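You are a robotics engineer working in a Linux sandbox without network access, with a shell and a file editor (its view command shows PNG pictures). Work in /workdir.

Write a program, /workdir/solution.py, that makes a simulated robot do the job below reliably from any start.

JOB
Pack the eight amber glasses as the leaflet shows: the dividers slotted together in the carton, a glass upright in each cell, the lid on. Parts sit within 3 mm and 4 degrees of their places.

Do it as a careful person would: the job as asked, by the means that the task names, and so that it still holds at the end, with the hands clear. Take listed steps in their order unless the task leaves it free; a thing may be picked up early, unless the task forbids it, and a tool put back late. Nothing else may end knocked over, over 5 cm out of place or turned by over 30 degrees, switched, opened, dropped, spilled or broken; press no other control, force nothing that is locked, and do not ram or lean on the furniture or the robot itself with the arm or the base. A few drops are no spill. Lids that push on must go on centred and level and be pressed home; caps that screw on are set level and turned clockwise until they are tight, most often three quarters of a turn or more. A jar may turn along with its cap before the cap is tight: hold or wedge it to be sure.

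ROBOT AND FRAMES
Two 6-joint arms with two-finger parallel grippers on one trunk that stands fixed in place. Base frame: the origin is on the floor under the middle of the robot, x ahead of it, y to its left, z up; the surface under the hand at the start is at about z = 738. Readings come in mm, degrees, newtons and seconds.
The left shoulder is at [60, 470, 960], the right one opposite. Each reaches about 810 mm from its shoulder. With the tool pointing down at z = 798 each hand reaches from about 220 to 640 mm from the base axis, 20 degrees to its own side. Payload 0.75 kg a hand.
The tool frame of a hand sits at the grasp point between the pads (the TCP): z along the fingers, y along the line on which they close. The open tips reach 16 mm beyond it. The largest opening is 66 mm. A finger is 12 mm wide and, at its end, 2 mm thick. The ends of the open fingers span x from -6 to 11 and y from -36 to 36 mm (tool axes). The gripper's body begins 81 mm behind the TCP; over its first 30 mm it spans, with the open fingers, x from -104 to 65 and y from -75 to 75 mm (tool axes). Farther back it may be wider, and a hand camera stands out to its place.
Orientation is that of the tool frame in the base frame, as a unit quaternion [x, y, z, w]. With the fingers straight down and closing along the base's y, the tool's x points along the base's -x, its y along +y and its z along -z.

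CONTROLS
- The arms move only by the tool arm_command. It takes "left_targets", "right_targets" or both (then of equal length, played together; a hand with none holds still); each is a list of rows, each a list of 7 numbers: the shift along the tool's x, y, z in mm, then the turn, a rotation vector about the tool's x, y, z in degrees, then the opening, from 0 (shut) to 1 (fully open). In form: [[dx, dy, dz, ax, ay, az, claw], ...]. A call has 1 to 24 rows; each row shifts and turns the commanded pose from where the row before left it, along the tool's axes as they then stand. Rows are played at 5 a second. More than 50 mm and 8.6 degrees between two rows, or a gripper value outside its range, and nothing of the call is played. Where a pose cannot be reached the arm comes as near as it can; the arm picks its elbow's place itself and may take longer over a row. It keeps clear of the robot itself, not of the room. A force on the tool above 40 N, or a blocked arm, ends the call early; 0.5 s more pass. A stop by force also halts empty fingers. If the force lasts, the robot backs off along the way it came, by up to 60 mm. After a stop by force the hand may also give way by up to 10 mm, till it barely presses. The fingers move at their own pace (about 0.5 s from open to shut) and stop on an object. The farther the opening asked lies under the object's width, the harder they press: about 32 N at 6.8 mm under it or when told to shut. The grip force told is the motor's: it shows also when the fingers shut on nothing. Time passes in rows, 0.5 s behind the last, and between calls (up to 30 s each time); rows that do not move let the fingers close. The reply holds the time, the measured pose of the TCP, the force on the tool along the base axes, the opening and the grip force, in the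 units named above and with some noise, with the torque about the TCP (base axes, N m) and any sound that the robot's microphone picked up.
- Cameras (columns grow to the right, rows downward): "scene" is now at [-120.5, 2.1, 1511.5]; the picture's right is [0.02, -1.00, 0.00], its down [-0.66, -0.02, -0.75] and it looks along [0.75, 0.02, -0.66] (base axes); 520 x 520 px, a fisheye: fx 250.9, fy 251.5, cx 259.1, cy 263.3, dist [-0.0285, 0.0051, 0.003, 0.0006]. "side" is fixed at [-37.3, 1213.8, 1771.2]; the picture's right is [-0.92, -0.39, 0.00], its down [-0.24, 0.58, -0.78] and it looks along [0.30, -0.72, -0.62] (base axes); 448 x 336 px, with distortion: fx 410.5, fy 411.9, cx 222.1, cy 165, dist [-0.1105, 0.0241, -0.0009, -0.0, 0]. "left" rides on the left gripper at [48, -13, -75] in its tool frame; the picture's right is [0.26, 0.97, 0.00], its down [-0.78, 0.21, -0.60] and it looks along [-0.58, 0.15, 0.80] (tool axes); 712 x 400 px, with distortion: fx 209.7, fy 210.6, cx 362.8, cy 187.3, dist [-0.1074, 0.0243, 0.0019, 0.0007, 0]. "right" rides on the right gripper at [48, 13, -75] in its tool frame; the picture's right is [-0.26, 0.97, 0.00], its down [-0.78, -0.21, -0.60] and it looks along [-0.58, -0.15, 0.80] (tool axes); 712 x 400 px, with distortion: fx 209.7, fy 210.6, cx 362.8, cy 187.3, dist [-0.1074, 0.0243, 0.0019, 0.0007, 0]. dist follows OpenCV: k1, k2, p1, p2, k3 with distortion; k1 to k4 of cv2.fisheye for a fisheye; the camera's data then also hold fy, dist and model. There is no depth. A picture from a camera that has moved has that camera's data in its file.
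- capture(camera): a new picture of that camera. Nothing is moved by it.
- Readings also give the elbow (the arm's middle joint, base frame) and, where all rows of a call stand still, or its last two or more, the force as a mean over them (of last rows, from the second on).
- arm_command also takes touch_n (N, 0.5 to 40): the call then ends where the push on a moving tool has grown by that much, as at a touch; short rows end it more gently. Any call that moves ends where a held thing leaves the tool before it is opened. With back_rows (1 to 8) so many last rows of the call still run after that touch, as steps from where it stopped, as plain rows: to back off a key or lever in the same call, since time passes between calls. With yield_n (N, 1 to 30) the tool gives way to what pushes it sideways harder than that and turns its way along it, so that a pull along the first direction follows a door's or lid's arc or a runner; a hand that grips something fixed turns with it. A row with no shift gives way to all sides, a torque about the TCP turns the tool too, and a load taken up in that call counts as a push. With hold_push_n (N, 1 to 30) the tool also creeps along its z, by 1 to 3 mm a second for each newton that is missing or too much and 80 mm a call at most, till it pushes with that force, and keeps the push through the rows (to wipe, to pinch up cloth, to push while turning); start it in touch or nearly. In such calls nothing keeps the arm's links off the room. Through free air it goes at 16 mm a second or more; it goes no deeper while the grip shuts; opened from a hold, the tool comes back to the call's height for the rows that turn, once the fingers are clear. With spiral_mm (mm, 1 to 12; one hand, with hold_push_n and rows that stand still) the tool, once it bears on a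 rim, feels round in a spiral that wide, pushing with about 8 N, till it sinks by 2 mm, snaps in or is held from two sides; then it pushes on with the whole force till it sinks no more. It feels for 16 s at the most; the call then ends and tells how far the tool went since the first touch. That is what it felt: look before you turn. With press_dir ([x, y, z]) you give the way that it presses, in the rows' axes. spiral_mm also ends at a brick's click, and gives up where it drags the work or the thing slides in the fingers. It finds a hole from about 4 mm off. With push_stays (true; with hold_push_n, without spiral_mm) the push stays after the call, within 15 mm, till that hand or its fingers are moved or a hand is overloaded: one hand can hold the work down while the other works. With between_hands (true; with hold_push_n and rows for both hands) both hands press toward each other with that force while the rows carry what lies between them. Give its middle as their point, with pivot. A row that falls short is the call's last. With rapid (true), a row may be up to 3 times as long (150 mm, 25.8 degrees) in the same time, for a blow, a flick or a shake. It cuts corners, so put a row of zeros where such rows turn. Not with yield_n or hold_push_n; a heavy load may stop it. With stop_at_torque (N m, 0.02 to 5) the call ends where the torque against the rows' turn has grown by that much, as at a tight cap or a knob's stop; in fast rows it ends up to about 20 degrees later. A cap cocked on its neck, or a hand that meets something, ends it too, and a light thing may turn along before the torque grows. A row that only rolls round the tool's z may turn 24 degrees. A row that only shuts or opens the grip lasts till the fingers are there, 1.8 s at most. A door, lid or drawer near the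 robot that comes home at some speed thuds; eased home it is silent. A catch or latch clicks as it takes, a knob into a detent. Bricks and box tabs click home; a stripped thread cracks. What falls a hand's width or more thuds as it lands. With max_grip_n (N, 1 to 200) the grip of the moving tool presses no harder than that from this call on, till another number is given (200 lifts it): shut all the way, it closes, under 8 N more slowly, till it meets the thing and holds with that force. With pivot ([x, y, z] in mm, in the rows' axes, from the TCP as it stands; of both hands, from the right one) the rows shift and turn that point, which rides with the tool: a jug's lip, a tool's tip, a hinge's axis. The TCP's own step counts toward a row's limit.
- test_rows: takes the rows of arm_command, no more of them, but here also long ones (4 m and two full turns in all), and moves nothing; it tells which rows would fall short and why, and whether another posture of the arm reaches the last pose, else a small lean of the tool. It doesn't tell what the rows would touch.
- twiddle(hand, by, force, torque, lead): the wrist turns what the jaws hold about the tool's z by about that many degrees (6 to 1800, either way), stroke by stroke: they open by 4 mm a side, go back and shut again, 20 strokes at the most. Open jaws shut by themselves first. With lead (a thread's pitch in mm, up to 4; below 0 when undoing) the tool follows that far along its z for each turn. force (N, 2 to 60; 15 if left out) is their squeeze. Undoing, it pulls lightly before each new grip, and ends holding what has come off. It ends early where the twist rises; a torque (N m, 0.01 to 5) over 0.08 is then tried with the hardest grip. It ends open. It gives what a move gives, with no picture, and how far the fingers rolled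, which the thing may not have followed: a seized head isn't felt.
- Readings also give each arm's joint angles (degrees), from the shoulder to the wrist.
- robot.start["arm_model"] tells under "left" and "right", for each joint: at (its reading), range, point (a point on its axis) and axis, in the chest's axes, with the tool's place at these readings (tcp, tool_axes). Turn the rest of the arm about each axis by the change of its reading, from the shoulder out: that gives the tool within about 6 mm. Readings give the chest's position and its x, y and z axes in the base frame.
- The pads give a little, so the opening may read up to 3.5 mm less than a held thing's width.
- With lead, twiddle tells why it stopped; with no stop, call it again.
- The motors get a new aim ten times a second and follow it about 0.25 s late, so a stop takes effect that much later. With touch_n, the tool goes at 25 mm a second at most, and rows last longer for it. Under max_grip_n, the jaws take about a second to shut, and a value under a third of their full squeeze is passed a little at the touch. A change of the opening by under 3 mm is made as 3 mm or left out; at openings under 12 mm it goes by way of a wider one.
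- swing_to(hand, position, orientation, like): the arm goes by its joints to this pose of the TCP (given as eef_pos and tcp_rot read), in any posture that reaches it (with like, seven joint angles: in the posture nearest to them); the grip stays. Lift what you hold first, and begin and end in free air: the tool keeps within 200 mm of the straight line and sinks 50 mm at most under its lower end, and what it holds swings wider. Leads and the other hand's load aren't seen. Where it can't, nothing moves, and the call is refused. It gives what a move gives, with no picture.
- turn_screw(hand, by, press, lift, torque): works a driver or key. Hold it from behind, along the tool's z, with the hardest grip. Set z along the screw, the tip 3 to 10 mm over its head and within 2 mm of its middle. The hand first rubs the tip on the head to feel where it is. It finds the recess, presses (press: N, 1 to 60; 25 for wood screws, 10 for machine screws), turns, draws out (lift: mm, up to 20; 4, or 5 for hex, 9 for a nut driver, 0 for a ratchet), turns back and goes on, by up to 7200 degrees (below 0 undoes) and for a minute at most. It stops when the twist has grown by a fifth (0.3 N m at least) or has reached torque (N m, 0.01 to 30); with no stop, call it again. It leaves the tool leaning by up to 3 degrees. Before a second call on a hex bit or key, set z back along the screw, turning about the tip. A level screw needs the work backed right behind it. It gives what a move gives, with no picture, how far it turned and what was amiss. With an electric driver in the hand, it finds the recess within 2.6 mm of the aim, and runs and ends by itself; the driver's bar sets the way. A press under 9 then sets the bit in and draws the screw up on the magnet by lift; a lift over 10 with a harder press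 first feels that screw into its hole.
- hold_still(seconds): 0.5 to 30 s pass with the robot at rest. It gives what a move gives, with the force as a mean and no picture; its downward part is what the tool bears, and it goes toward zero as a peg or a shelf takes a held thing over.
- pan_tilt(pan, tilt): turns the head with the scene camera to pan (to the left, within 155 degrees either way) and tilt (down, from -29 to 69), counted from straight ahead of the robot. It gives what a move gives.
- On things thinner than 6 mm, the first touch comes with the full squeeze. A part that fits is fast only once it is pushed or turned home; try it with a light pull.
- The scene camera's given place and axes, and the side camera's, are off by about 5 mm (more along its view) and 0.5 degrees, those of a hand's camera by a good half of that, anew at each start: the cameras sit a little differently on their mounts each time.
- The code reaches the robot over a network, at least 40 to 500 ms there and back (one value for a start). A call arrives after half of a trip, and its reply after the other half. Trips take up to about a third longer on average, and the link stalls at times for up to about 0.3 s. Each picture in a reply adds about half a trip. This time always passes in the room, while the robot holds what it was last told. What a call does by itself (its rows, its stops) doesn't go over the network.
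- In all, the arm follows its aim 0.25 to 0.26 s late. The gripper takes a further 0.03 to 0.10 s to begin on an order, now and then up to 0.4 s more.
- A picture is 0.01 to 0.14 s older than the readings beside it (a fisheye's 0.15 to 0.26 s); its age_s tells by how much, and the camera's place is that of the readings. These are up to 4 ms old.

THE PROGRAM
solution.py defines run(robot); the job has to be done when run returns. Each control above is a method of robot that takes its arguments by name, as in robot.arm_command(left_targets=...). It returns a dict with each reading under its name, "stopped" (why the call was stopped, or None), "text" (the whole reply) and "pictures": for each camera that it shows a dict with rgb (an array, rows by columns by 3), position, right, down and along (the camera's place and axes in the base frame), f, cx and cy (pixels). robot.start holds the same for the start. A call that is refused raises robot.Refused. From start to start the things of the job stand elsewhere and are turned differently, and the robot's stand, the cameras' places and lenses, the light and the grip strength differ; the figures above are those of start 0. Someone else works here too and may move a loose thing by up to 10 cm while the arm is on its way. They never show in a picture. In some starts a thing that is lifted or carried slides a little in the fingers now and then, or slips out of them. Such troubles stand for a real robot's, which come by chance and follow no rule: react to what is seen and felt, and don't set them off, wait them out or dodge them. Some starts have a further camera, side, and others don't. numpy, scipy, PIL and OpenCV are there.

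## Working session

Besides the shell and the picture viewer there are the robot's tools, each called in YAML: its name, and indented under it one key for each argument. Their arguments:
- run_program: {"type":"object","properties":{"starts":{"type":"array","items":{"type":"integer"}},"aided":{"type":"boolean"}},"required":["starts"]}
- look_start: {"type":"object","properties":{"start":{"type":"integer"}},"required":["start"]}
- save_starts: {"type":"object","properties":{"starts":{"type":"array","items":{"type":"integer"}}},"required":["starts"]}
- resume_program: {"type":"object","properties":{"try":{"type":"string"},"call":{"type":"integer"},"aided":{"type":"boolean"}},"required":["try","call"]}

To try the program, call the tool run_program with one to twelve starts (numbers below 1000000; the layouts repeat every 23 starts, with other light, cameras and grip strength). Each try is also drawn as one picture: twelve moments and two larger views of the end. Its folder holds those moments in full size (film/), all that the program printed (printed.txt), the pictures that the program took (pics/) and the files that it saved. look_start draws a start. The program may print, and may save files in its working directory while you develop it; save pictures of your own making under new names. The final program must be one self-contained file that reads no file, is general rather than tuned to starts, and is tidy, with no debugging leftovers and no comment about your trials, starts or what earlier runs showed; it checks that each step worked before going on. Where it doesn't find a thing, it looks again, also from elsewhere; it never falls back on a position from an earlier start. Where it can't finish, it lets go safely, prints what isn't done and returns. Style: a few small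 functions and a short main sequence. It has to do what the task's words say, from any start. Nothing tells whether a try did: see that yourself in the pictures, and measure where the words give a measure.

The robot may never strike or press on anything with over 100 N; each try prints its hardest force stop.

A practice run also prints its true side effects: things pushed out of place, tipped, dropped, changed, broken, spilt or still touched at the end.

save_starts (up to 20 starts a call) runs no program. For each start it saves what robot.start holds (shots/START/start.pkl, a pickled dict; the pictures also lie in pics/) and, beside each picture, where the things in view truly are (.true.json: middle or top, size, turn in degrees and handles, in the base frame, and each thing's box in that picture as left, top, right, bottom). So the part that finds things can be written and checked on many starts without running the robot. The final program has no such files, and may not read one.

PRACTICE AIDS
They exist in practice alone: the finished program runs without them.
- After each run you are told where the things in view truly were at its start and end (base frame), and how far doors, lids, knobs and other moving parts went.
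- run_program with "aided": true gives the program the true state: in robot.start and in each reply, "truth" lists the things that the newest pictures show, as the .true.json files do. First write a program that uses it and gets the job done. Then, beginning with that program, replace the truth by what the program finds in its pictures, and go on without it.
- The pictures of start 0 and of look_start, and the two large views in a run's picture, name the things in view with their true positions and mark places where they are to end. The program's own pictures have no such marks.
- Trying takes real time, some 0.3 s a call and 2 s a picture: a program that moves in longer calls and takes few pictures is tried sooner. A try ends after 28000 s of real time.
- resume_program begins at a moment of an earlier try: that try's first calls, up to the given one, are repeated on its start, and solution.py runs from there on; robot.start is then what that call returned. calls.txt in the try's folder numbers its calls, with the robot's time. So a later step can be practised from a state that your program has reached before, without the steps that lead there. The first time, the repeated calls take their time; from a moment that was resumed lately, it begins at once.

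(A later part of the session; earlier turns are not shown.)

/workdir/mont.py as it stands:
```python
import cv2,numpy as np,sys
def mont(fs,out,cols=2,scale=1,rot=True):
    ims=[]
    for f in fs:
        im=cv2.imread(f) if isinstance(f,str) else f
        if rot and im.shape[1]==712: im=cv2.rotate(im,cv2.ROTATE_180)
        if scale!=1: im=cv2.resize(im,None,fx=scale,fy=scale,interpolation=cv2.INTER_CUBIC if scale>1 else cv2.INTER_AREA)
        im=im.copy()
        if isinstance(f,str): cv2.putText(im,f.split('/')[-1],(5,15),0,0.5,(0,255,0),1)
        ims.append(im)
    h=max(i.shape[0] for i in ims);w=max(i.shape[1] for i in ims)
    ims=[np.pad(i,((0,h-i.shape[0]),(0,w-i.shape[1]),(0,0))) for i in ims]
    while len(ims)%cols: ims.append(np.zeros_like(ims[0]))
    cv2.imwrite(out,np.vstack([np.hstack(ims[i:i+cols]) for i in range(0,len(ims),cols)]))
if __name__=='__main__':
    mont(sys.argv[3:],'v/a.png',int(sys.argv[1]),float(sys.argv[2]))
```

run_program:
  starts: [105,106,107,108,109,110,111,112,113,114,115,116]
  aided: true

```text
start 105: the program ran to its end; ended at 1114 s after 741 calls; force stops 0; side effects: cell glass3 is still touched; picture: runs/016_start105/film.png
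truly, at the start (base frame, mm): glassware carton middle [492.0, 13.0, 760.0], turned -91.0 degrees; long divider middle [435.0, -274.0, 764.0], turned 14.0 degrees; short divider middle [412.0, -181.0, 764.0], turned 14.0 degrees; short divider middle [420.0, -212.0, 764.0], turned 14.0 degrees; short divider middle [428.0, -243.0, 764.0], turned 14.0 degrees; amber glass middle [652.0, -151.0, 770.0], turned -131.0 degrees; amber glass middle [612.0, 55.0, 770.0], turned 27.0 degrees; amber glass middle [375.0, 334.0, 770.0], turned -11.0 degrees; amber glass middle [335.0, 60.0, 770.0], turned 163.0 degrees; amber glass middle [434.0, 210.0, 770.0], turned -99.0 degrees; amber glass middle [584.0, 342.0, 770.0], turned 64.0 degrees; amber glass middle [486.0, 440.0, 770.0], turned 27.0 degrees; amber glass middle [292.0, 217.0, 770.0], turned -55.0 degrees; carton lid middle [527.0, -467.0, 775.0], turned 66.0 degrees; slotted block middle [424.0, -228.0, 741.0], turned 14.0 degrees
truly, at the end (base frame, mm): glassware carton middle [390.0, -67.0, 760.0], turned -167.0 degrees; long divider middle [389.0, -68.0, 760.0], turned 13.0 degrees; short divider middle [389.0, -68.0, 760.0], turned 103.0 degrees; short divider middle [448.0, -54.0, 760.0], turned 103.0 degrees; short divider middle [331.0, -81.0, 760.0], turned 103.0 degrees; amber glass middle [427.0, -90.0, 774.0], turned -103.0 degrees; amber glass middle [484.0, -76.0, 774.0], turned 24.0 degrees; amber glass middle [269.0, 449.0, 1035.0], turned 19.0 degrees; amber glass middle [310.0, -116.0, 774.0], turned 146.0 degrees; amber glass middle [471.0, -18.0, 774.0], turned -117.0 degrees; amber glass middle [367.0, -103.0, 774.0], turned 46.0 degrees; amber glass middle [412.0, -31.0, 774.0],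 turned -37.0 degrees; amber glass middle [292.0, 217.0, 770.0], turned -55.0 degrees; carton lid middle [527.0, -467.0, 775.0], turned 66.0 degrees; arrow block middle [450.0, 513.0, 759.0], turned -86.0 degrees; letter f block middle [451.0, 593.0, 759.0], turned -94.0 degrees
Trying again: a part is not where it should be.
Trying again: a part is not where it should be.
Trying again: a part is not where it should be.
Trying again: a part is not where it should be.
Trying again: a part is not where it should be.
Trying again: a part is not where it should be.
Trying again: a part is not where it should be.
Traceback (most recent call last):
  File "solution.py", line 7, in run
    try: x.run(r)
         ~~~~~^^^
  File "/workdir/core.py", line 1251, in run
    see_through(bench, fill, bench.glasses, seat)
    ~~~~~~~~~~~^^^^^^^^^^^^^^^^^^^^^^^^^^^^^^^^^^
  File "/workdir/core.py", line 1239, in see_through
    raise Trouble("too many tries")
core.Trouble: too many tries

start 106: the program ran to its end; ended at 968 s after 581 calls; force stops 0; side effects: cell glass2 is still touched; picture: runs/016_start106/film.png
truly, at the start (base frame, mm): glassware carton middle [463.0, 36.0, 776.0], turned 91.0 degrees; long divider middle [633.0, -241.0, 780.0], turned 3.0 degrees; short divider middle [629.0, -145.0, 780.0], turned 3.0 degrees; short divider middle [630.0, -177.0, 780.0], turned 3.0 degrees; short divider middle [632.0, -209.0, 780.0], turned 3.0 degrees; amber glass middle [441.0, 261.0, 786.0], turned 138.0 degrees; amber glass middle [378.0, 421.0, 786.0], turned -154.0 degrees; amber glass middle [455.0, 376.0, 786.0], turned -69.0 degrees; amber glass middle [326.0, 95.0, 786.0], turned 153.0 degrees; amber glass middle [329.0,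 196.0, 786.0], turned -84.0 degrees; amber glass middle [604.0, 221.0, 786.0], turned 129.0 degrees; amber glass middle [589.0, 351.0, 786.0], turned -120.0 degrees; amber glass middle [605.0, 145.0, 786.0], turned -80.0 degrees; carton lid middle [628.0, -368.0, 791.0], turned -12.0 degrees; slotted block middle [631.0, -193.0, 757.0], turned 3.0 degrees; arrow block middle [449.0, 523.0, 775.0], turned -88.0 degrees
truly, at the end (base frame, mm): glassware carton middle [314.0, -86.0, 776.0], turned 90.0 degrees; long divider middle [315.0, -86.0, 776.0], turned 90.0 degrees; short divider middle [315.0, -146.0, 776.0], turned 180.0 degrees; short divider middle [314.0, -26.0, 776.0], turned 0.0 degrees; short divider middle [315.0, -86.0, 776.0], turned 1.0 degrees; amber glass middle [284.0, -175.0, 790.0], turned 18.0 degrees; amber glass middle [269.0, 464.0, 1047.0], turned -139.0 degrees; amber glass middle [285.0, -117.0, 790.0], turned -114.0 degrees; amber glass middle [345.0, -55.0, 790.0], turned 154.0 degrees; amber glass middle [285.0, -55.0, 790.0], turned -98.0 degrees; amber glass middle [345.0, -175.0, 790.0], turned 144.0 degrees; amber glass middle [344.0, 6.0, 790.0], turned -166.0 degrees; amber glass middle [345.0, -116.0, 790.0], turned -95.0 degrees; carton lid middle [628.0, -368.0, 791.0], turned -12.0 degrees; arrow block middle [449.0, 523.0, 775.0], turned -88.0 degrees; letter f block middle [453.0, 603.0, 775.0], turned -96.0 degrees
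Trying again: the right arm was stopped: stopped in row 7 (right hand): the arm was blocked (upper arm on something outside); the commanded pose is now the measured one.
Trying again: the right arm was stopped: stopped in row 8 (right hand): the arm was blocked (upper arm on something outside); the commanded pose is now the measured one.
Trying again: the right arm was stopped: stopped in row 8 (right hand): the arm was blocked (upper arm on something outside); the commanded pose is now the measured one.
Trying again: the right arm was stopped: stopped in row 8 (right hand): the arm was blocked (upper arm on something outside); the commanded pose is now the measured one.
Trying again: the right arm was stopped: stopped in row 8 (right hand): the arm was blocked (upper arm on something outside); the commanded pose is now the measured one.
Trying again: the right arm was stopped: stopped in row 8 (right hand): the arm was blocked (upper arm on something outside); the commanded pose is now the measured one.
Trying again: the right arm was stopped: stopped in row 8 (right hand): the arm was blocked (upper arm on something outside); the commanded pose is now the measured one.
Traceback (most recent call last):
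  File "solution.py", line 7, in run
    try: x.run(r)
         ~~~~~^^^
  File "/workdir/core.py", line 1251, in run
    see_through(bench, fill, bench.glasses, seat)
    ~~~~~~~~~~~^^^^^^^^^^^^^^^^^^^^^^^^^^^^^^^^^^
  File "/workdir/core.py", line 1239, in see_through
    raise Trouble("too many tries")
core.Trouble: too many tries

start 107: the program ran to its end; ended at 1106 s after 626 calls; force stops 0; side effects: none; picture: runs/016_start107/film.png
truly, at the start (base frame, mm): glassware carton middle [530.0, -105.0, 776.0], turned 6.0 degrees; long divider middle [611.0, -363.0, 780.0], turned -8.0 degrees; short divider middle [625.0, -268.0, 780.0], turned -8.0 degrees; short divider middle [621.0, -300.0, 780.0], turned -8.0 degrees; short divider middle [616.0, -332.0, 780.0], turned -8.0 degrees; amber glass middle [323.0, -64.0, 787.0], turned -99.0 degrees; amber glass middle [574.0, 101.0, 787.0], turned 21.0 degrees; amber glass middle [451.0, 93.0, 787.0], turned -138.0 degrees; amber glass middle [478.0, 10.0, 787.0], turned 123.0 degrees; amber glass middle [458.0, 218.0, 787.0], turned 24.0 degrees; amber glass middle [596.0, 232.0, 787.0], turned 129.0 degrees; amber glass middle [303.0, 37.0, 787.0], turned 42.0 degrees; amber glass middle [357.0, 275.0, 787.0], turned 3.0 degrees; carton lid middle [545.0, -524.0, 791.0], turned -163.0 degrees; arrow block middle [405.0, 376.0, 775.0], turned -80.0 degrees; letter u block middle [515.0, 388.0, 775.0], turned -89.0 degrees
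truly, at the end (base frame, mm): glassware carton middle [371.0, -137.0, 776.0], turned 60.0 degrees; long divider middle [371.0, -136.0, 776.0], turned 60.0 degrees; short divider middle [371.0, -137.0, 776.0], turned -30.0 degrees; short divider middle [402.0, -84.0, 776.0], turned -30.0 degrees; short divider middle [341.0, -188.0, 776.0], turned -30.0 degrees; amber glass middle [360.0, -97.0, 791.0], turned -11.0 degrees; amber glass middle [381.0, -179.0, 791.0], turned 5.0 degrees; amber glass middle [330.0, -148.0, 791.0], turned 144.0 degrees; amber glass middle [441.0, -74.0, 791.0], turned 105.0 degrees; amber glass middle [299.0, -198.0, 791.0], turned 57.0 degrees; amber glass middle [411.0, -125.0, 791.0], turned 102.0 degrees; amber glass middle [351.0, -231.0, 791.0], turned 14.0 degrees; amber glass middle [390.0, -43.0, 791.0], turned 3.0 degrees; carton lid middle [371.0, -136.0, 819.0], turned -120.0 degrees; letter f block middle [397.0, 456.0, 775.0], turned -87.0 degrees; letter o block middle [389.0, 535.0, 775.0], turned -86.0 degrees
Trying again: a part is not where it should be.
Trying again: a part keeps catching on its way in.

start 108: the program ran to its end; ended at 1183 s after 640 calls; force stops 0; side effects: none; picture: runs/016_start108/film.png
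truly, at the start (base frame, mm): glassware carton middle [426.0, 14.0, 764.0], turned 8.0 degrees; long divider middle [612.0, -297.0, 768.0], turned 9.0 degrees; short divider middle [596.0, -203.0, 768.0], turned 9.0 degrees; short divider middle [602.0, -234.0, 768.0], turned 9.0 degrees; short divider middle [607.0, -266.0, 768.0], turned 9.0 degrees; amber glass middle [714.0, -122.0, 775.0], turned 117.0 degrees; amber glass middle [453.0, 321.0, 775.0], turned 174.0 degrees; amber glass middle [325.0, 174.0, 775.0], turned 66.0 degrees; amber glass middle [526.0, 295.0, 775.0], turned 143.0 degrees; amber glass middle [629.0, 194.0, 775.0], turned -158.0 degrees; amber glass middle [651.0, 336.0, 775.0], turned -92.0 degrees; amber glass middle [609.0, -89.0, 775.0], turned 78.0 degrees; amber glass middle [320.0, 304.0, 775.0], turned -43.0 degrees; carton lid middle [469.0, -457.0, 779.0], turned 5.0 degrees; arrow block middle [423.0, 458.0, 763.0], turned -80.0 degrees; letter u block middle [532.0, 468.0, 763.0], turned -89.0 degrees
truly, at the end (base frame, mm): glassware carton middle [320.0, -54.0, 764.0], turned 90.0 degrees; long divider middle [319.0, -53.0, 764.0], turned 91.0 degrees; short divider middle [319.0, 7.0, 764.0], turned 1.0 degrees; short divider middle [320.0, -112.0, 764.0], turned 0.0 degrees; short divider middle [319.0, -53.0, 764.0], turned 0.0 degrees; amber glass middle [290.0, -85.0, 779.0], turned 177.0 degrees; amber glass middle [290.0, -144.0, 779.0], turned 98.0 degrees; amber glass middle [349.0, -24.0, 779.0], turned 114.0 degrees; amber glass middle [349.0, -144.0, 779.0], turned -157.0 degrees; amber glass middle [350.0, -83.0, 779.0], turned -122.0 degrees; amber glass middle [349.0, 37.0, 779.0], turned 109.0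 degrees; amber glass middle [289.0, 37.0, 779.0], turned -57.0 degrees; carton lid middle [320.0, -53.0, 807.0], turned 90.0 degrees; arrow block middle [423.0, 458.0, 763.0], turned -80.0 degrees; letter f block middle [415.0, 538.0, 763.0], turned -88.0 degrees; letter o block middle [408.0, 617.0, 763.0], turned -86.0 degrees
Trying again: the right arm was stopped: out of reach.

start 109: the program ran to its end; ended at 1216 s after 789 calls; force stops 0; side effects: none; picture: runs/016_start109/film.png
truly, at the start (base frame, mm): glassware carton middle [507.0, 3.0, 764.0], turned -3.0 degrees; long divider middle [510.0, -258.0, 768.0], turned 2.0 degrees; short divider middle [506.0, -162.0, 768.0], turned 2.0 degrees; short divider middle [507.0, -194.0, 768.0], turned 2.0 degrees; short divider middle [509.0, -226.0, 768.0], turned 2.0 degrees; amber glass middle [657.0, 388.0, 774.0], turned 25.0 degrees; amber glass middle [594.0, 124.0, 774.0], turned 31.0 degrees; amber glass middle [297.0, 295.0, 774.0], turned 120.0 degrees; amber glass middle [440.0, 140.0, 774.0], turned 70.0 degrees; amber glass middle [684.0, 211.0, 774.0], turned -138.0 degrees; amber glass middle [507.0, 242.0, 774.0], turned -14.0 degrees; amber glass middle [530.0, 169.0, 774.0], turned 89.0 degrees; amber glass middle [341.0, 171.0, 774.0], turned -8.0 degrees; carton lid middle [539.0, -432.0, 779.0], turned -34.0 degrees; slotted block middle [508.0, -210.0, 745.0], turned 2.0 degrees; arrow block middle [472.0, 446.0, 763.0], turned -87.0 degrees
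truly, at the end (base frame, mm): glassware carton middle [319.0, -54.0, 764.0], turned 88.0 degrees; long divider middle [319.0, -55.0, 764.0], turned 88.0 degrees; short divider middle [319.0, -55.0, 764.0], turned -1.0 degrees; short divider middle [320.0, 5.0, 764.0], turned -6.0 degrees; short divider middle [317.0, -115.0, 764.0], turned -1.0 degrees; amber glass middle [348.0, -86.0, 778.0], turned -23.0 degrees; amber glass middle [594.0, 124.0, 774.0], turned 31.0 degrees; amber glass middle [297.0, 295.0, 774.0], turned 120.0 degrees; amber glass middle [377.0, 115.0, 774.0], turned 78.0 degrees; amber glass middle [346.0, -147.0, 778.0], turned -170.0 degrees; amber glass middle [348.0, -24.0, 778.0], turned -29.0 degrees; amber glass middle [349.0, 37.0, 778.0], turned 27.0 degrees; amber glass middle [341.0, 171.0, 774.0], turned -8.0 degrees; carton lid middle [539.0, -432.0, 779.0], turned -34.0 degrees; slotted block middle [507.0, -211.0, 745.0], turned 2.0 degrees; arrow block middle [472.0, 446.0, 763.0], turned -87.0 degrees
Trying again: a part is not where it should be.
Traceback (most recent call last):
  File "solution.py", line 7, in run
    try: x.run(r)
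         ~~~~~^^^
  File "/workdir/core.py", line 1251, in run
    see_through(bench, fill, bench.glasses, seat)
    ~~~~~~~~~~~^^^^^^^^^^^^^^^^^^^^^^^^^^^^^^^^^^
  File "/workdir/core.py", line 1239, in see_through
    raise Trouble("too many tries")
core.Trouble: too many tries

start 110: the program ran to its end; ended at 291 s after 184 calls; force stops 0; side effects: none; picture: runs/016_start110/film.png
truly, at the start (base frame, mm): glassware carton middle [407.0, -84.0, 771.0], turned -163.0 degrees; long divider middle [535.0, -315.0, 775.0], turned -4.0 degrees; short divider middle [541.0, -220.0, 775.0], turned -4.0 degrees; short divider middle [539.0, -251.0, 775.0], turned -4.0 degrees; short divider middle [537.0, -283.0, 775.0], turned -4.0 degrees; amber glass middle [456.0, 187.0, 781.0], turned 95.0 degrees; amber glass middle [547.0, 234.0, 781.0], turned -155.0 degrees; amber glass middle [730.0, 305.0, 781.0], turned 91.0 degrees; amber glass middle [689.0, -73.0, 781.0], turned 135.0 degrees; amber glass middle [650.0, 307.0, 781.0], turned 99.0 degrees; amber glass middle [516.0, 390.0, 781.0], turned -163.0 degrees; amber glass middle [349.0, 296.0, 781.0], turned 94.0 degrees; amber glass middle [584.0, 91.0, 781.0], turned -160.0 degrees; carton lid middle [599.0, -496.0, 786.0], turned 174.0 degrees; slotted block middle [538.0, -267.0, 752.0], turned -4.0 degrees
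truly, at the end (base frame, mm): glassware carton middle [406.0, -85.0, 771.0], turned -164.0 degrees; long divider middle [406.0, -85.0, 771.0], turned 16.0 degrees; short divider middle [464.0, -69.0, 771.0], turned 106.0 degrees; short divider middle [349.0, -102.0, 771.0], turned 107.0 degrees; short divider middle [406.0, -85.0, 771.0], turned 107.0 degrees; amber glass middle [456.0, 187.0, 781.0], turned 95.0 degrees; amber glass middle [547.0, 234.0, 781.0], turned -155.0 degrees; amber glass middle [730.0, 305.0, 781.0], turned 91.0 degrees; amber glass middle [692.0, -73.0, 781.0], turned 138.0 degrees; amber glass middle [650.0, 307.0, 781.0], turned 99.0 degrees; amber glass middle [516.0, 390.0, 781.0], turned -163.0 degrees; amber glass middle [349.0, 296.0, 781.0], turned 94.0 degrees; amber glass middle [584.0, 91.0, 781.0], turned -160.0 degrees; carton lid middle [599.0, -496.0, 786.0], turned 174.0 degrees; leaflet middle [848.0, -113.0, 873.0], turned -93.0 degrees; slotted block middle [538.0, -267.0, 752.0], turned -4.0 degrees
Trying again: the right arm was stopped: stopped in row 5 (right hand): the held thing left the tool; the commanded pose is now the measured one.
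 recover(bench)
    ~~~~~~~^^^^^^^
  File "/workdir/core.py", line 1149, in recover
    arm.move(bench.aloft(arm.tool.pose()), step=12)
    ~~~~~~~~^^^^^^^^^^^^^^^^^^^^^^^^^^^^^^^^^^^^^^^
  File "/workdir/core.py", line 721, in move
    self.play(commands + commands[-1:])
    ~~~~~~~~~^^^^^^^^^^^^^^^^^^^^^^^^^^
  File "/workdir/core.py", line 707, in play
    raise Trouble(f"the {self.side} arm was stopped: {self.reply['stopped'] or 'out of reach'}")
core.Trouble: the right arm was stopped: stopped in row 1 (right hand): the held thing left the tool; the commanded pose is now the measured one

start 111: the program ran to its end; ended at 999 s after 627 calls; force stops 0; side effects: none; picture: runs/016_start111/film.png
truly, at the start (base frame, mm): glassware carton middle [489.0, -92.0, 765.0], turned -170.0 degrees; long divider middle [479.0, -329.0, 769.0], turned -13.0 degrees; short divider middle [500.0, -236.0, 769.0], turned -13.0 degrees; short divider middle [493.0, -267.0, 769.0], turned -13.0 degrees; short divider middle [486.0, -298.0, 769.0], turned -13.0 degrees; amber glass middle [755.0, 299.0, 775.0], turned -77.0 degrees; amber glass middle [454.0, 145.0, 775.0], turned -33.0 degrees; amber glass middle [380.0, 99.0, 775.0], turned -154.0 degrees; amber glass middle [391.0, 242.0, 775.0], turned 59.0 degrees; amber glass middle [618.0, 241.0, 775.0], turned -13.0 degrees; amber glass middle [311.0, 252.0, 775.0], turned -17.0 degrees; amber glass middle [534.0, 236.0, 775.0], turned 175.0 degrees; amber glass middle [529.0, 109.0, 775.0], turned 55.0 degrees; carton lid middle [667.0, -522.0, 780.0], turned 28.0 degrees; letter o block middle [463.0, 579.0, 764.0], turned -92.0 degrees; sign base middle [494.0, 819.0, 824.0], turned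 -90.0 degrees
truly, at the end (base frame, mm): glassware carton middle [311.0, -89.0, 765.0], turned -90.0 degrees; long divider middle [312.0, -88.0, 765.0], turned 90.0 degrees; short divider middle [312.0, -88.0, 765.0], turned 0.0 degrees; short divider middle [312.0, -28.0, 765.0], turned 0.0 degrees; short divider middle [312.0, -148.0, 765.0], turned 0.0 degrees; amber glass middle [342.0, -119.0, 779.0], turned -109.0 degrees; amber glass middle [281.0, -119.0, 779.0], turned -34.0 degrees; amber glass middle [282.0, -179.0, 779.0], turned 100.0 degrees; amber glass middle [280.0, -58.0, 779.0], turned 59.0 degrees; amber glass middle [340.0, 2.0, 779.0], turned -44.0 degrees; amber glass middle [280.0, 1.0, 779.0], turned -18.0 degrees; amber glass middle [340.0, -179.0, 779.0], turned -156.0 degrees; amber glass middle [340.0, -59.0, 779.0], turned 41.0 degrees; carton lid middle [312.0, -88.0, 808.0], turned 90.0 degrees; arrow block middle [462.0, 419.0, 764.0], turned -86.0 degrees; letter f block middle [462.0, 499.0, 764.0], turned -93.0 degrees

start 112: the program ran to its end; ended at 1078 s after 722 calls; force stops 0; side effects: none; picture: runs/016_start112/film.png
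truly, at the start (base frame, mm): glassware carton middle [486.0, -33.0, 779.0], turned -85.0 degrees; long divider middle [585.0, -304.0, 783.0], turned -12.0 degrees; short divider middle [605.0, -210.0, 783.0], turned -12.0 degrees; short divider middle [598.0, -241.0, 783.0], turned -12.0 degrees; short divider middle [592.0, -272.0, 783.0], turned -12.0 degrees; amber glass middle [610.0, 19.0, 789.0], turned 106.0 degrees; amber glass middle [418.0, 267.0, 789.0], turned -6.0 degrees; amber glass middle [551.0, 168.0, 789.0], turned 163.0 degrees; amber glass middle [610.0, 244.0, 789.0], turned 100.0 degrees; amber glass middle [328.0, 46.0, 789.0], turned -141.0 degrees; amber glass middle [636.0, 385.0, 789.0], turned -26.0 degrees; amber glass middle [629.0, -80.0, 789.0], turned 140.0 degrees; amber glass middle [303.0, 137.0, 789.0], turned -19.0 degrees; carton lid middle [628.0, -493.0, 794.0], turned 26.0 degrees; slotted block middle [595.0, -257.0, 760.0], turned -12.0 degrees; arrow block middle [422.0, 483.0, 778.0], turned -84.0 degrees
truly, at the end (base frame, mm): glassware carton middle [368.0, -82.0, 779.0], turned 180.0 degrees; long divider middle [369.0, -82.0, 779.0], turned 0.0 degrees; short divider middle [369.0, -82.0, 779.0], turned 90.0 degrees; short divider middle [309.0, -82.0, 779.0], turned 90.0 degrees; short divider middle [429.0, -82.0, 779.0], turned 90.0 degrees; amber glass middle [458.0, -113.0, 793.0], turned 105.0 degrees; amber glass middle [338.0, -53.0, 793.0], turned -21.0 degrees; amber glass middle [458.0, -52.0, 793.0], turned 132.0 degrees; amber glass middle [398.0, -111.0, 793.0], turned 100.0 degrees; amber glass middle [397.0, -52.0, 793.0], turned -157.0 degrees; amber glass middle [337.0, -112.0, 793.0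], turned -56.0 degrees; amber glass middle [277.0, -112.0, 793.0], turned 80.0 degrees; amber glass middle [278.0, -53.0, 793.0], turned -20.0 degrees; carton lid middle [369.0, -82.0, 822.0], turned 0.0 degrees; arrow block middle [422.0, 483.0, 778.0], turned -84.0 degrees; letter f block middle [421.0, 563.0, 778.0], turned -92.0 degrees

start 113: the program ran to its end; ended at 1113 s after 640 calls; force stops 0; side effects: none; picture: runs/016_start113/film.png
truly, at the start (base frame, mm): glassware carton middle [427.0, -26.0, 775.0], turned -24.0 degrees; long divider middle [612.0, -320.0, 779.0], turned 18.0 degrees; short divider middle [582.0, -228.0, 779.0], turned 18.0 degrees; short divider middle [592.0, -259.0, 779.0], turned 18.0 degrees; short divider middle [602.0, -289.0, 779.0], turned 18.0 degrees; amber glass middle [434.0, 318.0, 785.0], turned 22.0 degrees; amber glass middle [661.0, 196.0, 785.0], turned -85.0 degrees; amber glass middle [623.0, 271.0, 785.0], turned -107.0 degrees; amber glass middle [394.0, 162.0, 785.0], turned 139.0 degrees; amber glass middle [658.0, 351.0, 785.0], turned 22.0 degrees; amber glass middle [612.0, 84.0, 785.0], turned 64.0 degrees; amber glass middle [636.0, -114.0, 785.0], turned -76.0 degrees; amber glass middle [301.0, 174.0, 785.0], turned 57.0 degrees; carton lid middle [610.0, -477.0, 790.0], turned 175.0 degrees; arrow block middle [407.0, 461.0, 774.0], turned -79.0 degrees; letter u block middle [516.0, 474.0, 774.0], turned -88.0 degrees
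truly, at the end (base frame, mm): glassware carton middle [308.0, -59.0, 775.0], turned -90.0 degrees; long divider middle [308.0, -59.0, 775.0], turned 90.0 degrees; short divider middle [308.0, -59.0, 775.0], turned -1.0 degrees; short divider middle [308.0, 2.0, 775.0], turned 3.0 degrees; short divider middle [308.0, -118.0, 775.0], turned 0.0 degrees; amber glass middle [277.0, -29.0, 789.0], turned -9.0 degrees; amber glass middle [338.0, -90.0, 789.0], turned -115.0 degrees; amber glass middle [277.0, -148.0, 789.0], turned -137.0 degrees; amber glass middle [278.0, -89.0, 789.0], turned 123.0 degrees; amber glass middle [338.0, 32.0, 789.0], turned -8.0 degrees; amber glass middle [337.0, -149.0, 789.0], turned 50.0 degrees; amber glass middle [337.0, -29.0, 789.0], turned -151.0 degrees; amber glass middle [279.0, 33.0, 789.0], turned 62.0 degrees; carton lid middle [310.0, -58.0, 818.0], turned -90.0 degrees; arrow block middle [407.0, 461.0, 774.0], turned -79.0 degrees; letter f block middle [397.0, 540.0, 774.0], turned -86.0 degrees

start 114: the program ran to its end; ended at 627 s after 330 calls; force stops 0; side effects: none; picture: runs/016_start114/film.png
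truly, at the start (base frame, mm): glassware carton middle [544.0, -146.0, 760.0], turned 88.0 degrees; long divider middle [574.0, -449.0, 764.0], turned 1.0 degrees; short divider middle [573.0, -353.0, 764.0], turned 1.0 degrees; short divider middle [573.0, -385.0, 764.0], turned 1.0 degrees; short divider middle [574.0, -417.0, 764.0], turned 1.0 degrees; amber glass middle [570.0, 41.0, 770.0], turned 132.0 degrees; amber glass middle [352.0, 40.0, 770.0], turned 91.0 degrees; amber glass middle [699.0, 107.0, 770.0], turned -148.0 degrees; amber glass middle [487.0, 54.0, 770.0], turned -74.0 degrees; amber glass middle [610.0, 236.0, 770.0], turned -103.0 degrees; amber glass middle [474.0, 190.0, 770.0], turned 8.0 degrees; amber glass middle [315.0, -139.0, 770.0], turned -61.0 degrees; amber glass middle [680.0, -194.0, 770.0], turned 174.0 degrees; carton lid middle [566.0, -569.0, 775.0], turned -8.0 degrees; sign base middle [520.0, 725.0, 819.0], turned -91.0 degrees; letter o block middle [484.0, 486.0, 759.0], turned -93.0 degrees
truly, at the end (base frame, mm): glassware carton middle [379.0, -87.0, 760.0], turned -1.0 degrees; long divider middle [381.0, -55.0, 736.0], turned -1.0 degrees; short divider middle [379.0, -87.0, 764.0], turned 90.0 degrees; short divider middle [573.0, -385.0, 764.0], turned 1.0 degrees; short divider middle [574.0, -417.0, 764.0], turned 1.0 degrees; amber glass middle [570.0, 41.0, 770.0], turned 132.0 degrees; amber glass middle [352.0, 40.0, 770.0], turned 91.0 degrees; amber glass middle [699.0, 107.0, 770.0], turned -148.0 degrees; amber glass middle [487.0, 54.0, 770.0], turned -74.0 degrees; amber glass middle [610.0, 236.0, 770.0], turned -103.0 degrees; amber glass middle [474.0, 190.0, 770.0], turned 8.0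 degrees; amber glass middle [342.0, 157.0, 770.0], turned 14.0 degrees; amber glass middle [680.0, -194.0, 770.0], turned 174.0 degrees; carton lid middle [566.0, -569.0, 775.0], turned -8.0 degrees; slotted block middle [573.0, -401.0, 741.0], turned 1.0 degrees; arrow block middle [481.0, 326.0, 759.0], turned -87.0 degrees
Traceback (most recent call last):
  File "solution.py", line 7, in run
    try: x.run(r)
         ~~~~~^^^
  File "/workdir/core.py", line 1249, in run
    see_through(bench, fill, bench.dividers[1:], seat)
    ~~~~~~~~~~~^^^^^^^^^^^^^^^^^^^^^^^^^^^^^^^^^^^^^^^
  File "/workdir/core.py", line 1239, in see_through
    raise Trouble("too many tries")
core.Trouble: too many tries

start 115: the program ran to its end; ended at 1013 s after 673 calls; force stops 0; side effects: none; picture: runs/016_start115/film.png
truly, at the start (base frame, mm): glassware carton middle [524.0, -47.0, 773.0], turned 43.0 degrees; long divider middle [499.0, -314.0, 777.0], turned -7.0 degrees; short divider middle [510.0, -219.0, 777.0], turned -7.0 degrees; short divider middle [507.0, -251.0, 777.0], turned -7.0 degrees; short divider middle [503.0, -282.0, 777.0], turned -7.0 degrees; amber glass middle [485.0, 138.0, 783.0], turned 116.0 degrees; amber glass middle [330.0, 23.0, 783.0], turned -141.0 degrees; amber glass middle [607.0, 210.0, 783.0], turned -29.0 degrees; amber glass middle [745.0, 312.0, 783.0], turned 116.0 degrees; amber glass middle [626.0, 137.0, 783.0], turned -178.0 degrees; amber glass middle [489.0, 318.0, 783.0], turned -159.0 degrees; amber glass middle [398.0, 318.0, 783.0], turned 17.0 degrees; amber glass middle [635.0, 302.0, 783.0], turned -64.0 degrees; carton lid middle [499.0, -464.0, 788.0], turned -178.0 degrees;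 slotted block middle [505.0, -267.0, 754.0], turned -7.0 degrees; arrow block middle [446.0, 458.0, 772.0], turned -87.0 degrees
truly, at the end (base frame, mm): glassware carton middle [333.0, -47.0, 773.0], turned 94.0 degrees; long divider middle [333.0, -47.0, 773.0], turned 94.0 degrees; short divider middle [328.0, 14.0, 773.0], turned 4.0 degrees; short divider middle [337.0, -106.0, 773.0], turned 5.0 degrees; short divider middle [333.0, -46.0, 773.0], turned 9.0 degrees; amber glass middle [308.0, -140.0, 787.0], turned 104.0 degrees; amber glass middle [299.0, -19.0, 787.0], turned -117.0 degrees; amber glass middle [360.0, -15.0, 787.0], turned -56.0 degrees; amber glass middle [365.0, -74.0, 787.0], turned 90.0 degrees; amber glass middle [358.0, 47.0, 787.0], turned 156.0 degrees; amber glass middle [303.0, -79.0, 787.0], turned 159.0 degrees; amber glass middle [297.0, 39.0, 787.0], turned -21.0 degrees; amber glass middle [368.0, -137.0, 787.0], turned -60.0 degrees; carton lid middle [333.0, -46.0, 816.0], turned -86.0 degrees; arrow block middle [446.0, 458.0, 772.0], turned -87.0 degrees; letter f block middle [447.0, 538.0, 772.0], turned -94.0 degrees
Trying again: the left arm was stopped: stopped in row 5 (left hand): the held thing left the tool; the commanded pose is now the measured one.

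start 116: the program ran to its end; ended at 1040 s after 519 calls; force stops 0; side effects: none; picture: runs/016_start116/film.png
truly, at the start (base frame, mm): glassware carton middle [423.0, -113.0, 775.0], turned 30.0 degrees; long divider middle [614.0, -373.0, 779.0], turned -2.0 degrees; short divider middle [617.0, -277.0, 779.0], turned -2.0 degrees; short divider middle [616.0, -309.0, 779.0], turned -2.0 degrees; short divider middle [615.0, -341.0, 779.0], turned -2.0 degrees; amber glass middle [647.0, -51.0, 785.0], turned -177.0 degrees; amber glass middle [643.0, 296.0, 785.0], turned 158.0 degrees; amber glass middle [615.0, 123.0, 785.0], turned -139.0 degrees; amber glass middle [466.0, 239.0, 785.0], turned 114.0 degrees; amber glass middle [394.0, 149.0, 785.0], turned -8.0 degrees; amber glass middle [447.0, 77.0, 785.0], turned -177.0 degrees; amber glass middle [616.0, -149.0, 785.0], turned -52.0 degrees; amber glass middle [579.0, 234.0, 785.0], turned 1.0 degrees; carton lid middle [687.0, -498.0, 790.0], turned -2.0 degrees; arrow block middle [465.0, 367.0, 774.0], turned -82.0 degrees; letter f block middle [461.0, 447.0, 774.0], turned -90.0 degrees
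truly, at the end (base frame, mm): glassware carton middle [426.0, -111.0, 775.0], turned 30.0 degrees; long divider middle [427.0, -111.0, 775.0], turned 30.0 degrees; short divider middle [478.0, -80.0, 775.0], turned 120.0 degrees; short divider middle [375.0, -140.0, 775.0], turned 120.0 degrees; short divider middle [427.0, -111.0, 775.0], turned 120.0 degrees; amber glass middle [488.0, -40.0, 789.0], turned 124.0 degrees; amber glass middle [413.0, -152.0, 789.0], turned 173.0 degrees; amber glass middle [467.0, -122.0, 789.0], turned 176.0 degrees; amber glass middle [331.0, -130.0, 789.0], turned 130.0 degrees; amber glass middle [519.0, -92.0, 789.0], turned -68.0 degrees; amber glass middle [384.0, -100.0, 789.0], turned -177.0 degrees; amber glass middle [363.0, -182.0, 789.0], turned -82.0 degrees; amber glass middle [436.0, -70.0, 789.0], turned 1.0 degrees; carton lid middle [426.0, -111.0, 818.0], turned 30.0 degrees; letter f block middle [461.0, 447.0, 774.0], turned -90.0 degrees; letter o block middle [457.0, 527.0, 774.0], turned -88.0 degrees
```

```bash
cd /workdir && cat > lg.sh <<'EOF'
#!/bin/bash
# lg.sh RUN FROMPIC TOPIC
awk -F'[][|]' -v a=$2 -v b=$3 '$3>=a && $3<=b' runs/$1/log.txt | sed -E 's/ [lbsgc]0\b//g' | cut -c1-${4:-150}
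EOF
chmod +x lg.sh; for s in 105 107 108 110 115; do echo == $s; grep -E "TROUBLE|TEXT|shifted|gone|locate" runs/016_start$s/log.txt | tail -n +12 | cut -c1-130 | head -14; done; grep -c shifted runs/016*/log.txt | tr '\n' ' '
```

```text
== 105
[476|168] shifted glass .59 .76 [2.1 14 -3.6 -4.6 -.3 0]
[591|206] TROUBLE a part is not where it should be
[626|217] TROUBLE a part is not where it should be
[646|224] TROUBLE a part is not where it should be
[673|235] TROUBLE a part is not where it should be
[693|242] TROUBLE a part is not where it should be
[713|249] TROUBLE a part is not where it should be
[737|258] TROUBLE a part is not where it should be
== 107
[21|8] TROUBLE a part is not where it should be
[25|9] locate glass [1.98, 1.45, 1.3, 1.26] [274.6 -56.9 743.6 0 0 0]
[141|52] shifted short .53 .72 [-2.7 2 -.1 -1.1 1.1 3.6]
[437|155] shifted glass .36 .6 [17.9 1.9 -4.6 .1 -7.6 0]
[445|157] shifted glass .07 .79 [-21.1 1.8 5.3 -1.7 3.9 0]
[458|163] shifted glass .33 .51 [17.2 1.8 -5.1 -.2 -6 0]
[466|165] shifted glass .11 .78 [-19.8 1.1 5.1 -1.3 3.6 0]
[488|173] shifted glass .34 .58 [20 2.2 -5.6 -.2 -7.8 0]
[496|175] shifted glass .12 .71 [-20.2 .7 7 -1.4 3.5 0]
[507|179] shifted glass .38 .57 [17.3 1.6 -5.4 -.9 -4.9 0]
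[507|179] TROUBLE a part keeps catching on its way in
[516|182] shifted glass .04 .81 [-23.1 3.8 4.3 1.1 4.1 0]
== 108
[189|72] shifted short .5 .67 [.6 2.3 -3.1 3.2 .3 .6]
[267|96] shifted glass .63 .83 [1.6 .6 -2.9 -.3 -1.8 0]
[360|129] shifted glass .57 .73 [3.4 .8 2.7 -3.7 -1.9 0]
[400|142] shifted glass .61 .8 [2.8 1.9 -5.8 2.1 -4.5 0]
[472|164] TEXT ["right hand out of reach, approached as far as the arm can: row 12 (row 12: the arm would meet the robot's body; s
[472|164] TROUBLE the right arm was stopped: out of reach
[533|182] shifted glass .6 .76 [-.1 .7 -2.7 -5.9 7 0]
[541|186] shifted glass .61 .8 [0 .8 -3.3 -6.4 7.8 0]
[544|188] shifted glass .47 .73 [-.6 1.5 8.3 -2 3.1 0]
[547|190] shifted glass .54 .77 [3.9 2.2 -9.3 -3.1 2.9 0]
[550|192] shifted glass .6 .76 [-1.1 -.6 -2.5 -7.4 8 0]
[553|194] shifted glass .52 .75 [-1.6 1.6 3 -.9 2.6 0]
[586|205] shifted glass .53 .82 [8.3 15.7 -4.7 -8 4.2 0]
[586|205] shifted glass .2 .44 [-1.3 -5 3.2 7.3 -7.5 0]
== 110
[8|2] locate glass [2.09, 1.17, 1.3, 1.19] [732.6 305.7 737.4 0 0 0]
[183|66] TEXT ['stopped in row 5 (right hand): the held thing left the tool; the commanded pose is now the measured one'] stopped 
[183|66] TROUBLE the right arm was stopped: stopped in row 5 (right hand): the held thing left the tool; the commanded pose is now
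[184|66] TEXT ['stopped in row 1 (right hand): the held thing left the tool; the commanded pose is now the measured one'] stopped 
== 115
[29|8] TEXT ['stopped in row 5 (left hand): the held thing left the tool; the commanded pose is now the measured one'] stopped in 
[29|8] TROUBLE the left arm was stopped: stopped in row 5 (left hand): the held thing left the tool; the commanded pose is now the
[34|9] locate glass [1.99, 1.08, 1.38, 1.51] [331.9 23.3 740.1 0 0 0]
[171|58] shifted short .35 .52 [1.4 6.1 -3.1 4.4 -.6 1.6]
[208|71] shifted short .46 .63 [-.6 -2.1 -2.2 -4.9 .9 1]
[237|82] shifted short .27 .47 [-13.9 .6 15.1 -5.9 -.3 -.5]
[245|84] shifted carton .1 .77 [-1.4 -11.1 .3 0 0 3.5]
[245|84] shifted short .02 .54 [13.9 1 -14.6 2.5 .4 -1.4]
[255|90] shifted carton .34 .7 [4.3 -2.8 .1 .1 -.1 -.1]
[518|172] shifted glass .42 .6 [.9 .2 .2 .1 -.4 0]
[539|181] shifted glass .46 .74 [4 0 5.2 -4.7 12.6 0]
[539|181] shifted glass .3 .46 [-5.2 14.6 4.2 7.1 -10.8 .2]
[543|183] shifted glass .11 .61 [7.5 -10.1 -12.7 -3.1 4.6 0]
[549|185] shifted glass .58 .76 [.4 3.6 -3.7 -.2 8.1 0]
runs/016_start105/log.txt:1 runs/016_start106/log.txt:1 runs/016_start107/log.txt:9 runs/016_start108/log.txt:12 runs/016_start109/log.txt:21 runs/016_start110/log.txt:0 runs/016_start111/log.txt:4 runs/016_start112/log.txt:14 runs/016_start113/log.txt:5 runs/016_start114/log.txt:1 runs/016_start115/log.txt:17 runs/016_start116/log.txt:1 
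```

```bash
cd /workdir && ./lg.sh 016_start105 204 206; ./lg.sh 016_start107 153 155; ./lg.sh 016_start108 182 182; ./lg.sh 016_start115 181 181;  python3 -c "
from mont import *
d='runs/016_start%d/dbg/%03d.jpg'
mont([cv2.imread(d%i)[300:800,400:1000] for i in ((105,205),(105,206),(107,154),(107,155),(108,181),(108,182),(115,180),(115,181),(108,205))],'v/a.png',3,1.05)"
```

```text
[588|204]  see 203 carton .76 [0 0 0 0 0 -0.] l85 b78 l82 glass .81 [0 0 .2 -.1 -.4 0]
[588|204]  see 204 carton .63 [.2 0 0 0 0 0] b86 l73 s71 s77 s53 g74 glass .51 [-.1 -.2 0 0 .4 0] g64 g73 g86
[588|204] offset [0 -.8 64.3 -.5 -.1 0]
[591|206]  see 205 carton .76 [-.1 -.1 0 0 0 -.1] l86 b80 l85 glass .00 [0 0 0 0 0 0.]
[591|206]  see 206 carton .54 [-.3 -.4 .2 0 0 0] b75 l62 s48 s90 s45 g80 glass .26 [0 0 0 0 0 0.] g78 g69 g69 g77
[591|206] TROUBLE a part is not where it should be
[434|153]  see 152 carton .70 [0 0 0 0 0 -0.] l93 l76 glass .66 [0 0 .1 0 -.2 0]
[434|153]  see 153 carton .85 [0 -.1 .1 0 0 0] l68 s60 s69 s85 glass .70 [0 -.1 -.2 -.1 .1 0] g56 g83 g74 g87
[434|153] offset [.2 -.7 63.7 -.3 -.2 0]
[437|155]  see 154 carton .67 [-.1 .2 0 0 0 0] l93 l76 glass .68 [.3 .1 .1 -.1 1 0]
[437|155] shifted glass .36 .6 [17.9 1.9 -4.6 .1 -7.6 0]
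[437|155]  see 155 carton .70 [0 .4 0 0 0 0] l59 s81 s78 s60 glass .60 [17.3 1.7 -4.7 -.1 -6.9 0] g64 g65 g85 g69 g83
[437|155] offset [17.3 1.1 1.3 -.2 -6 .1]
[533|182] shifted glass .6 .76 [-.1 .7 -2.7 -5.9 7 0]
[533|182]  see 181 carton .40 [0 -.1 0 0 0 0] l77 l41 glass .76 [.2 1 -2.5 -4.7 5.7 0]
[533|182]  see 182 carton .60 [0 -.2 0 0 0 0] l90 s69 s85 s85 glass .70 [-.6 -1.2 2.2 4.6 -5.4 0] g74 g72 g68 g85
[533|182] offset [-.2 -.4 64 -.2 .2 .2]
[539|181] shifted glass .46 .74 [4 0 5.2 -4.7 12.6 0]
[539|181]  see 180 carton .62 [-.1 -.1 0 0 0 0] l64 glass .74 [1.9 0 6.5 -1.4 7.2 0]
[539|181] shifted glass .3 .46 [-5.2 14.6 4.2 7.1 -10.8 .2]
[539|181]  see 181 carton .55 [.2 -.2 .2 -.1 0 .1] l57 s63 s92 s62 g62 g67 g63 glass .46 [-5.3 14.4 4.1 6.9 -10.7 .2] g55 g76
[539|181] offset [-3.6 13.9 17.9 5.5 -3.4 -.1]
```

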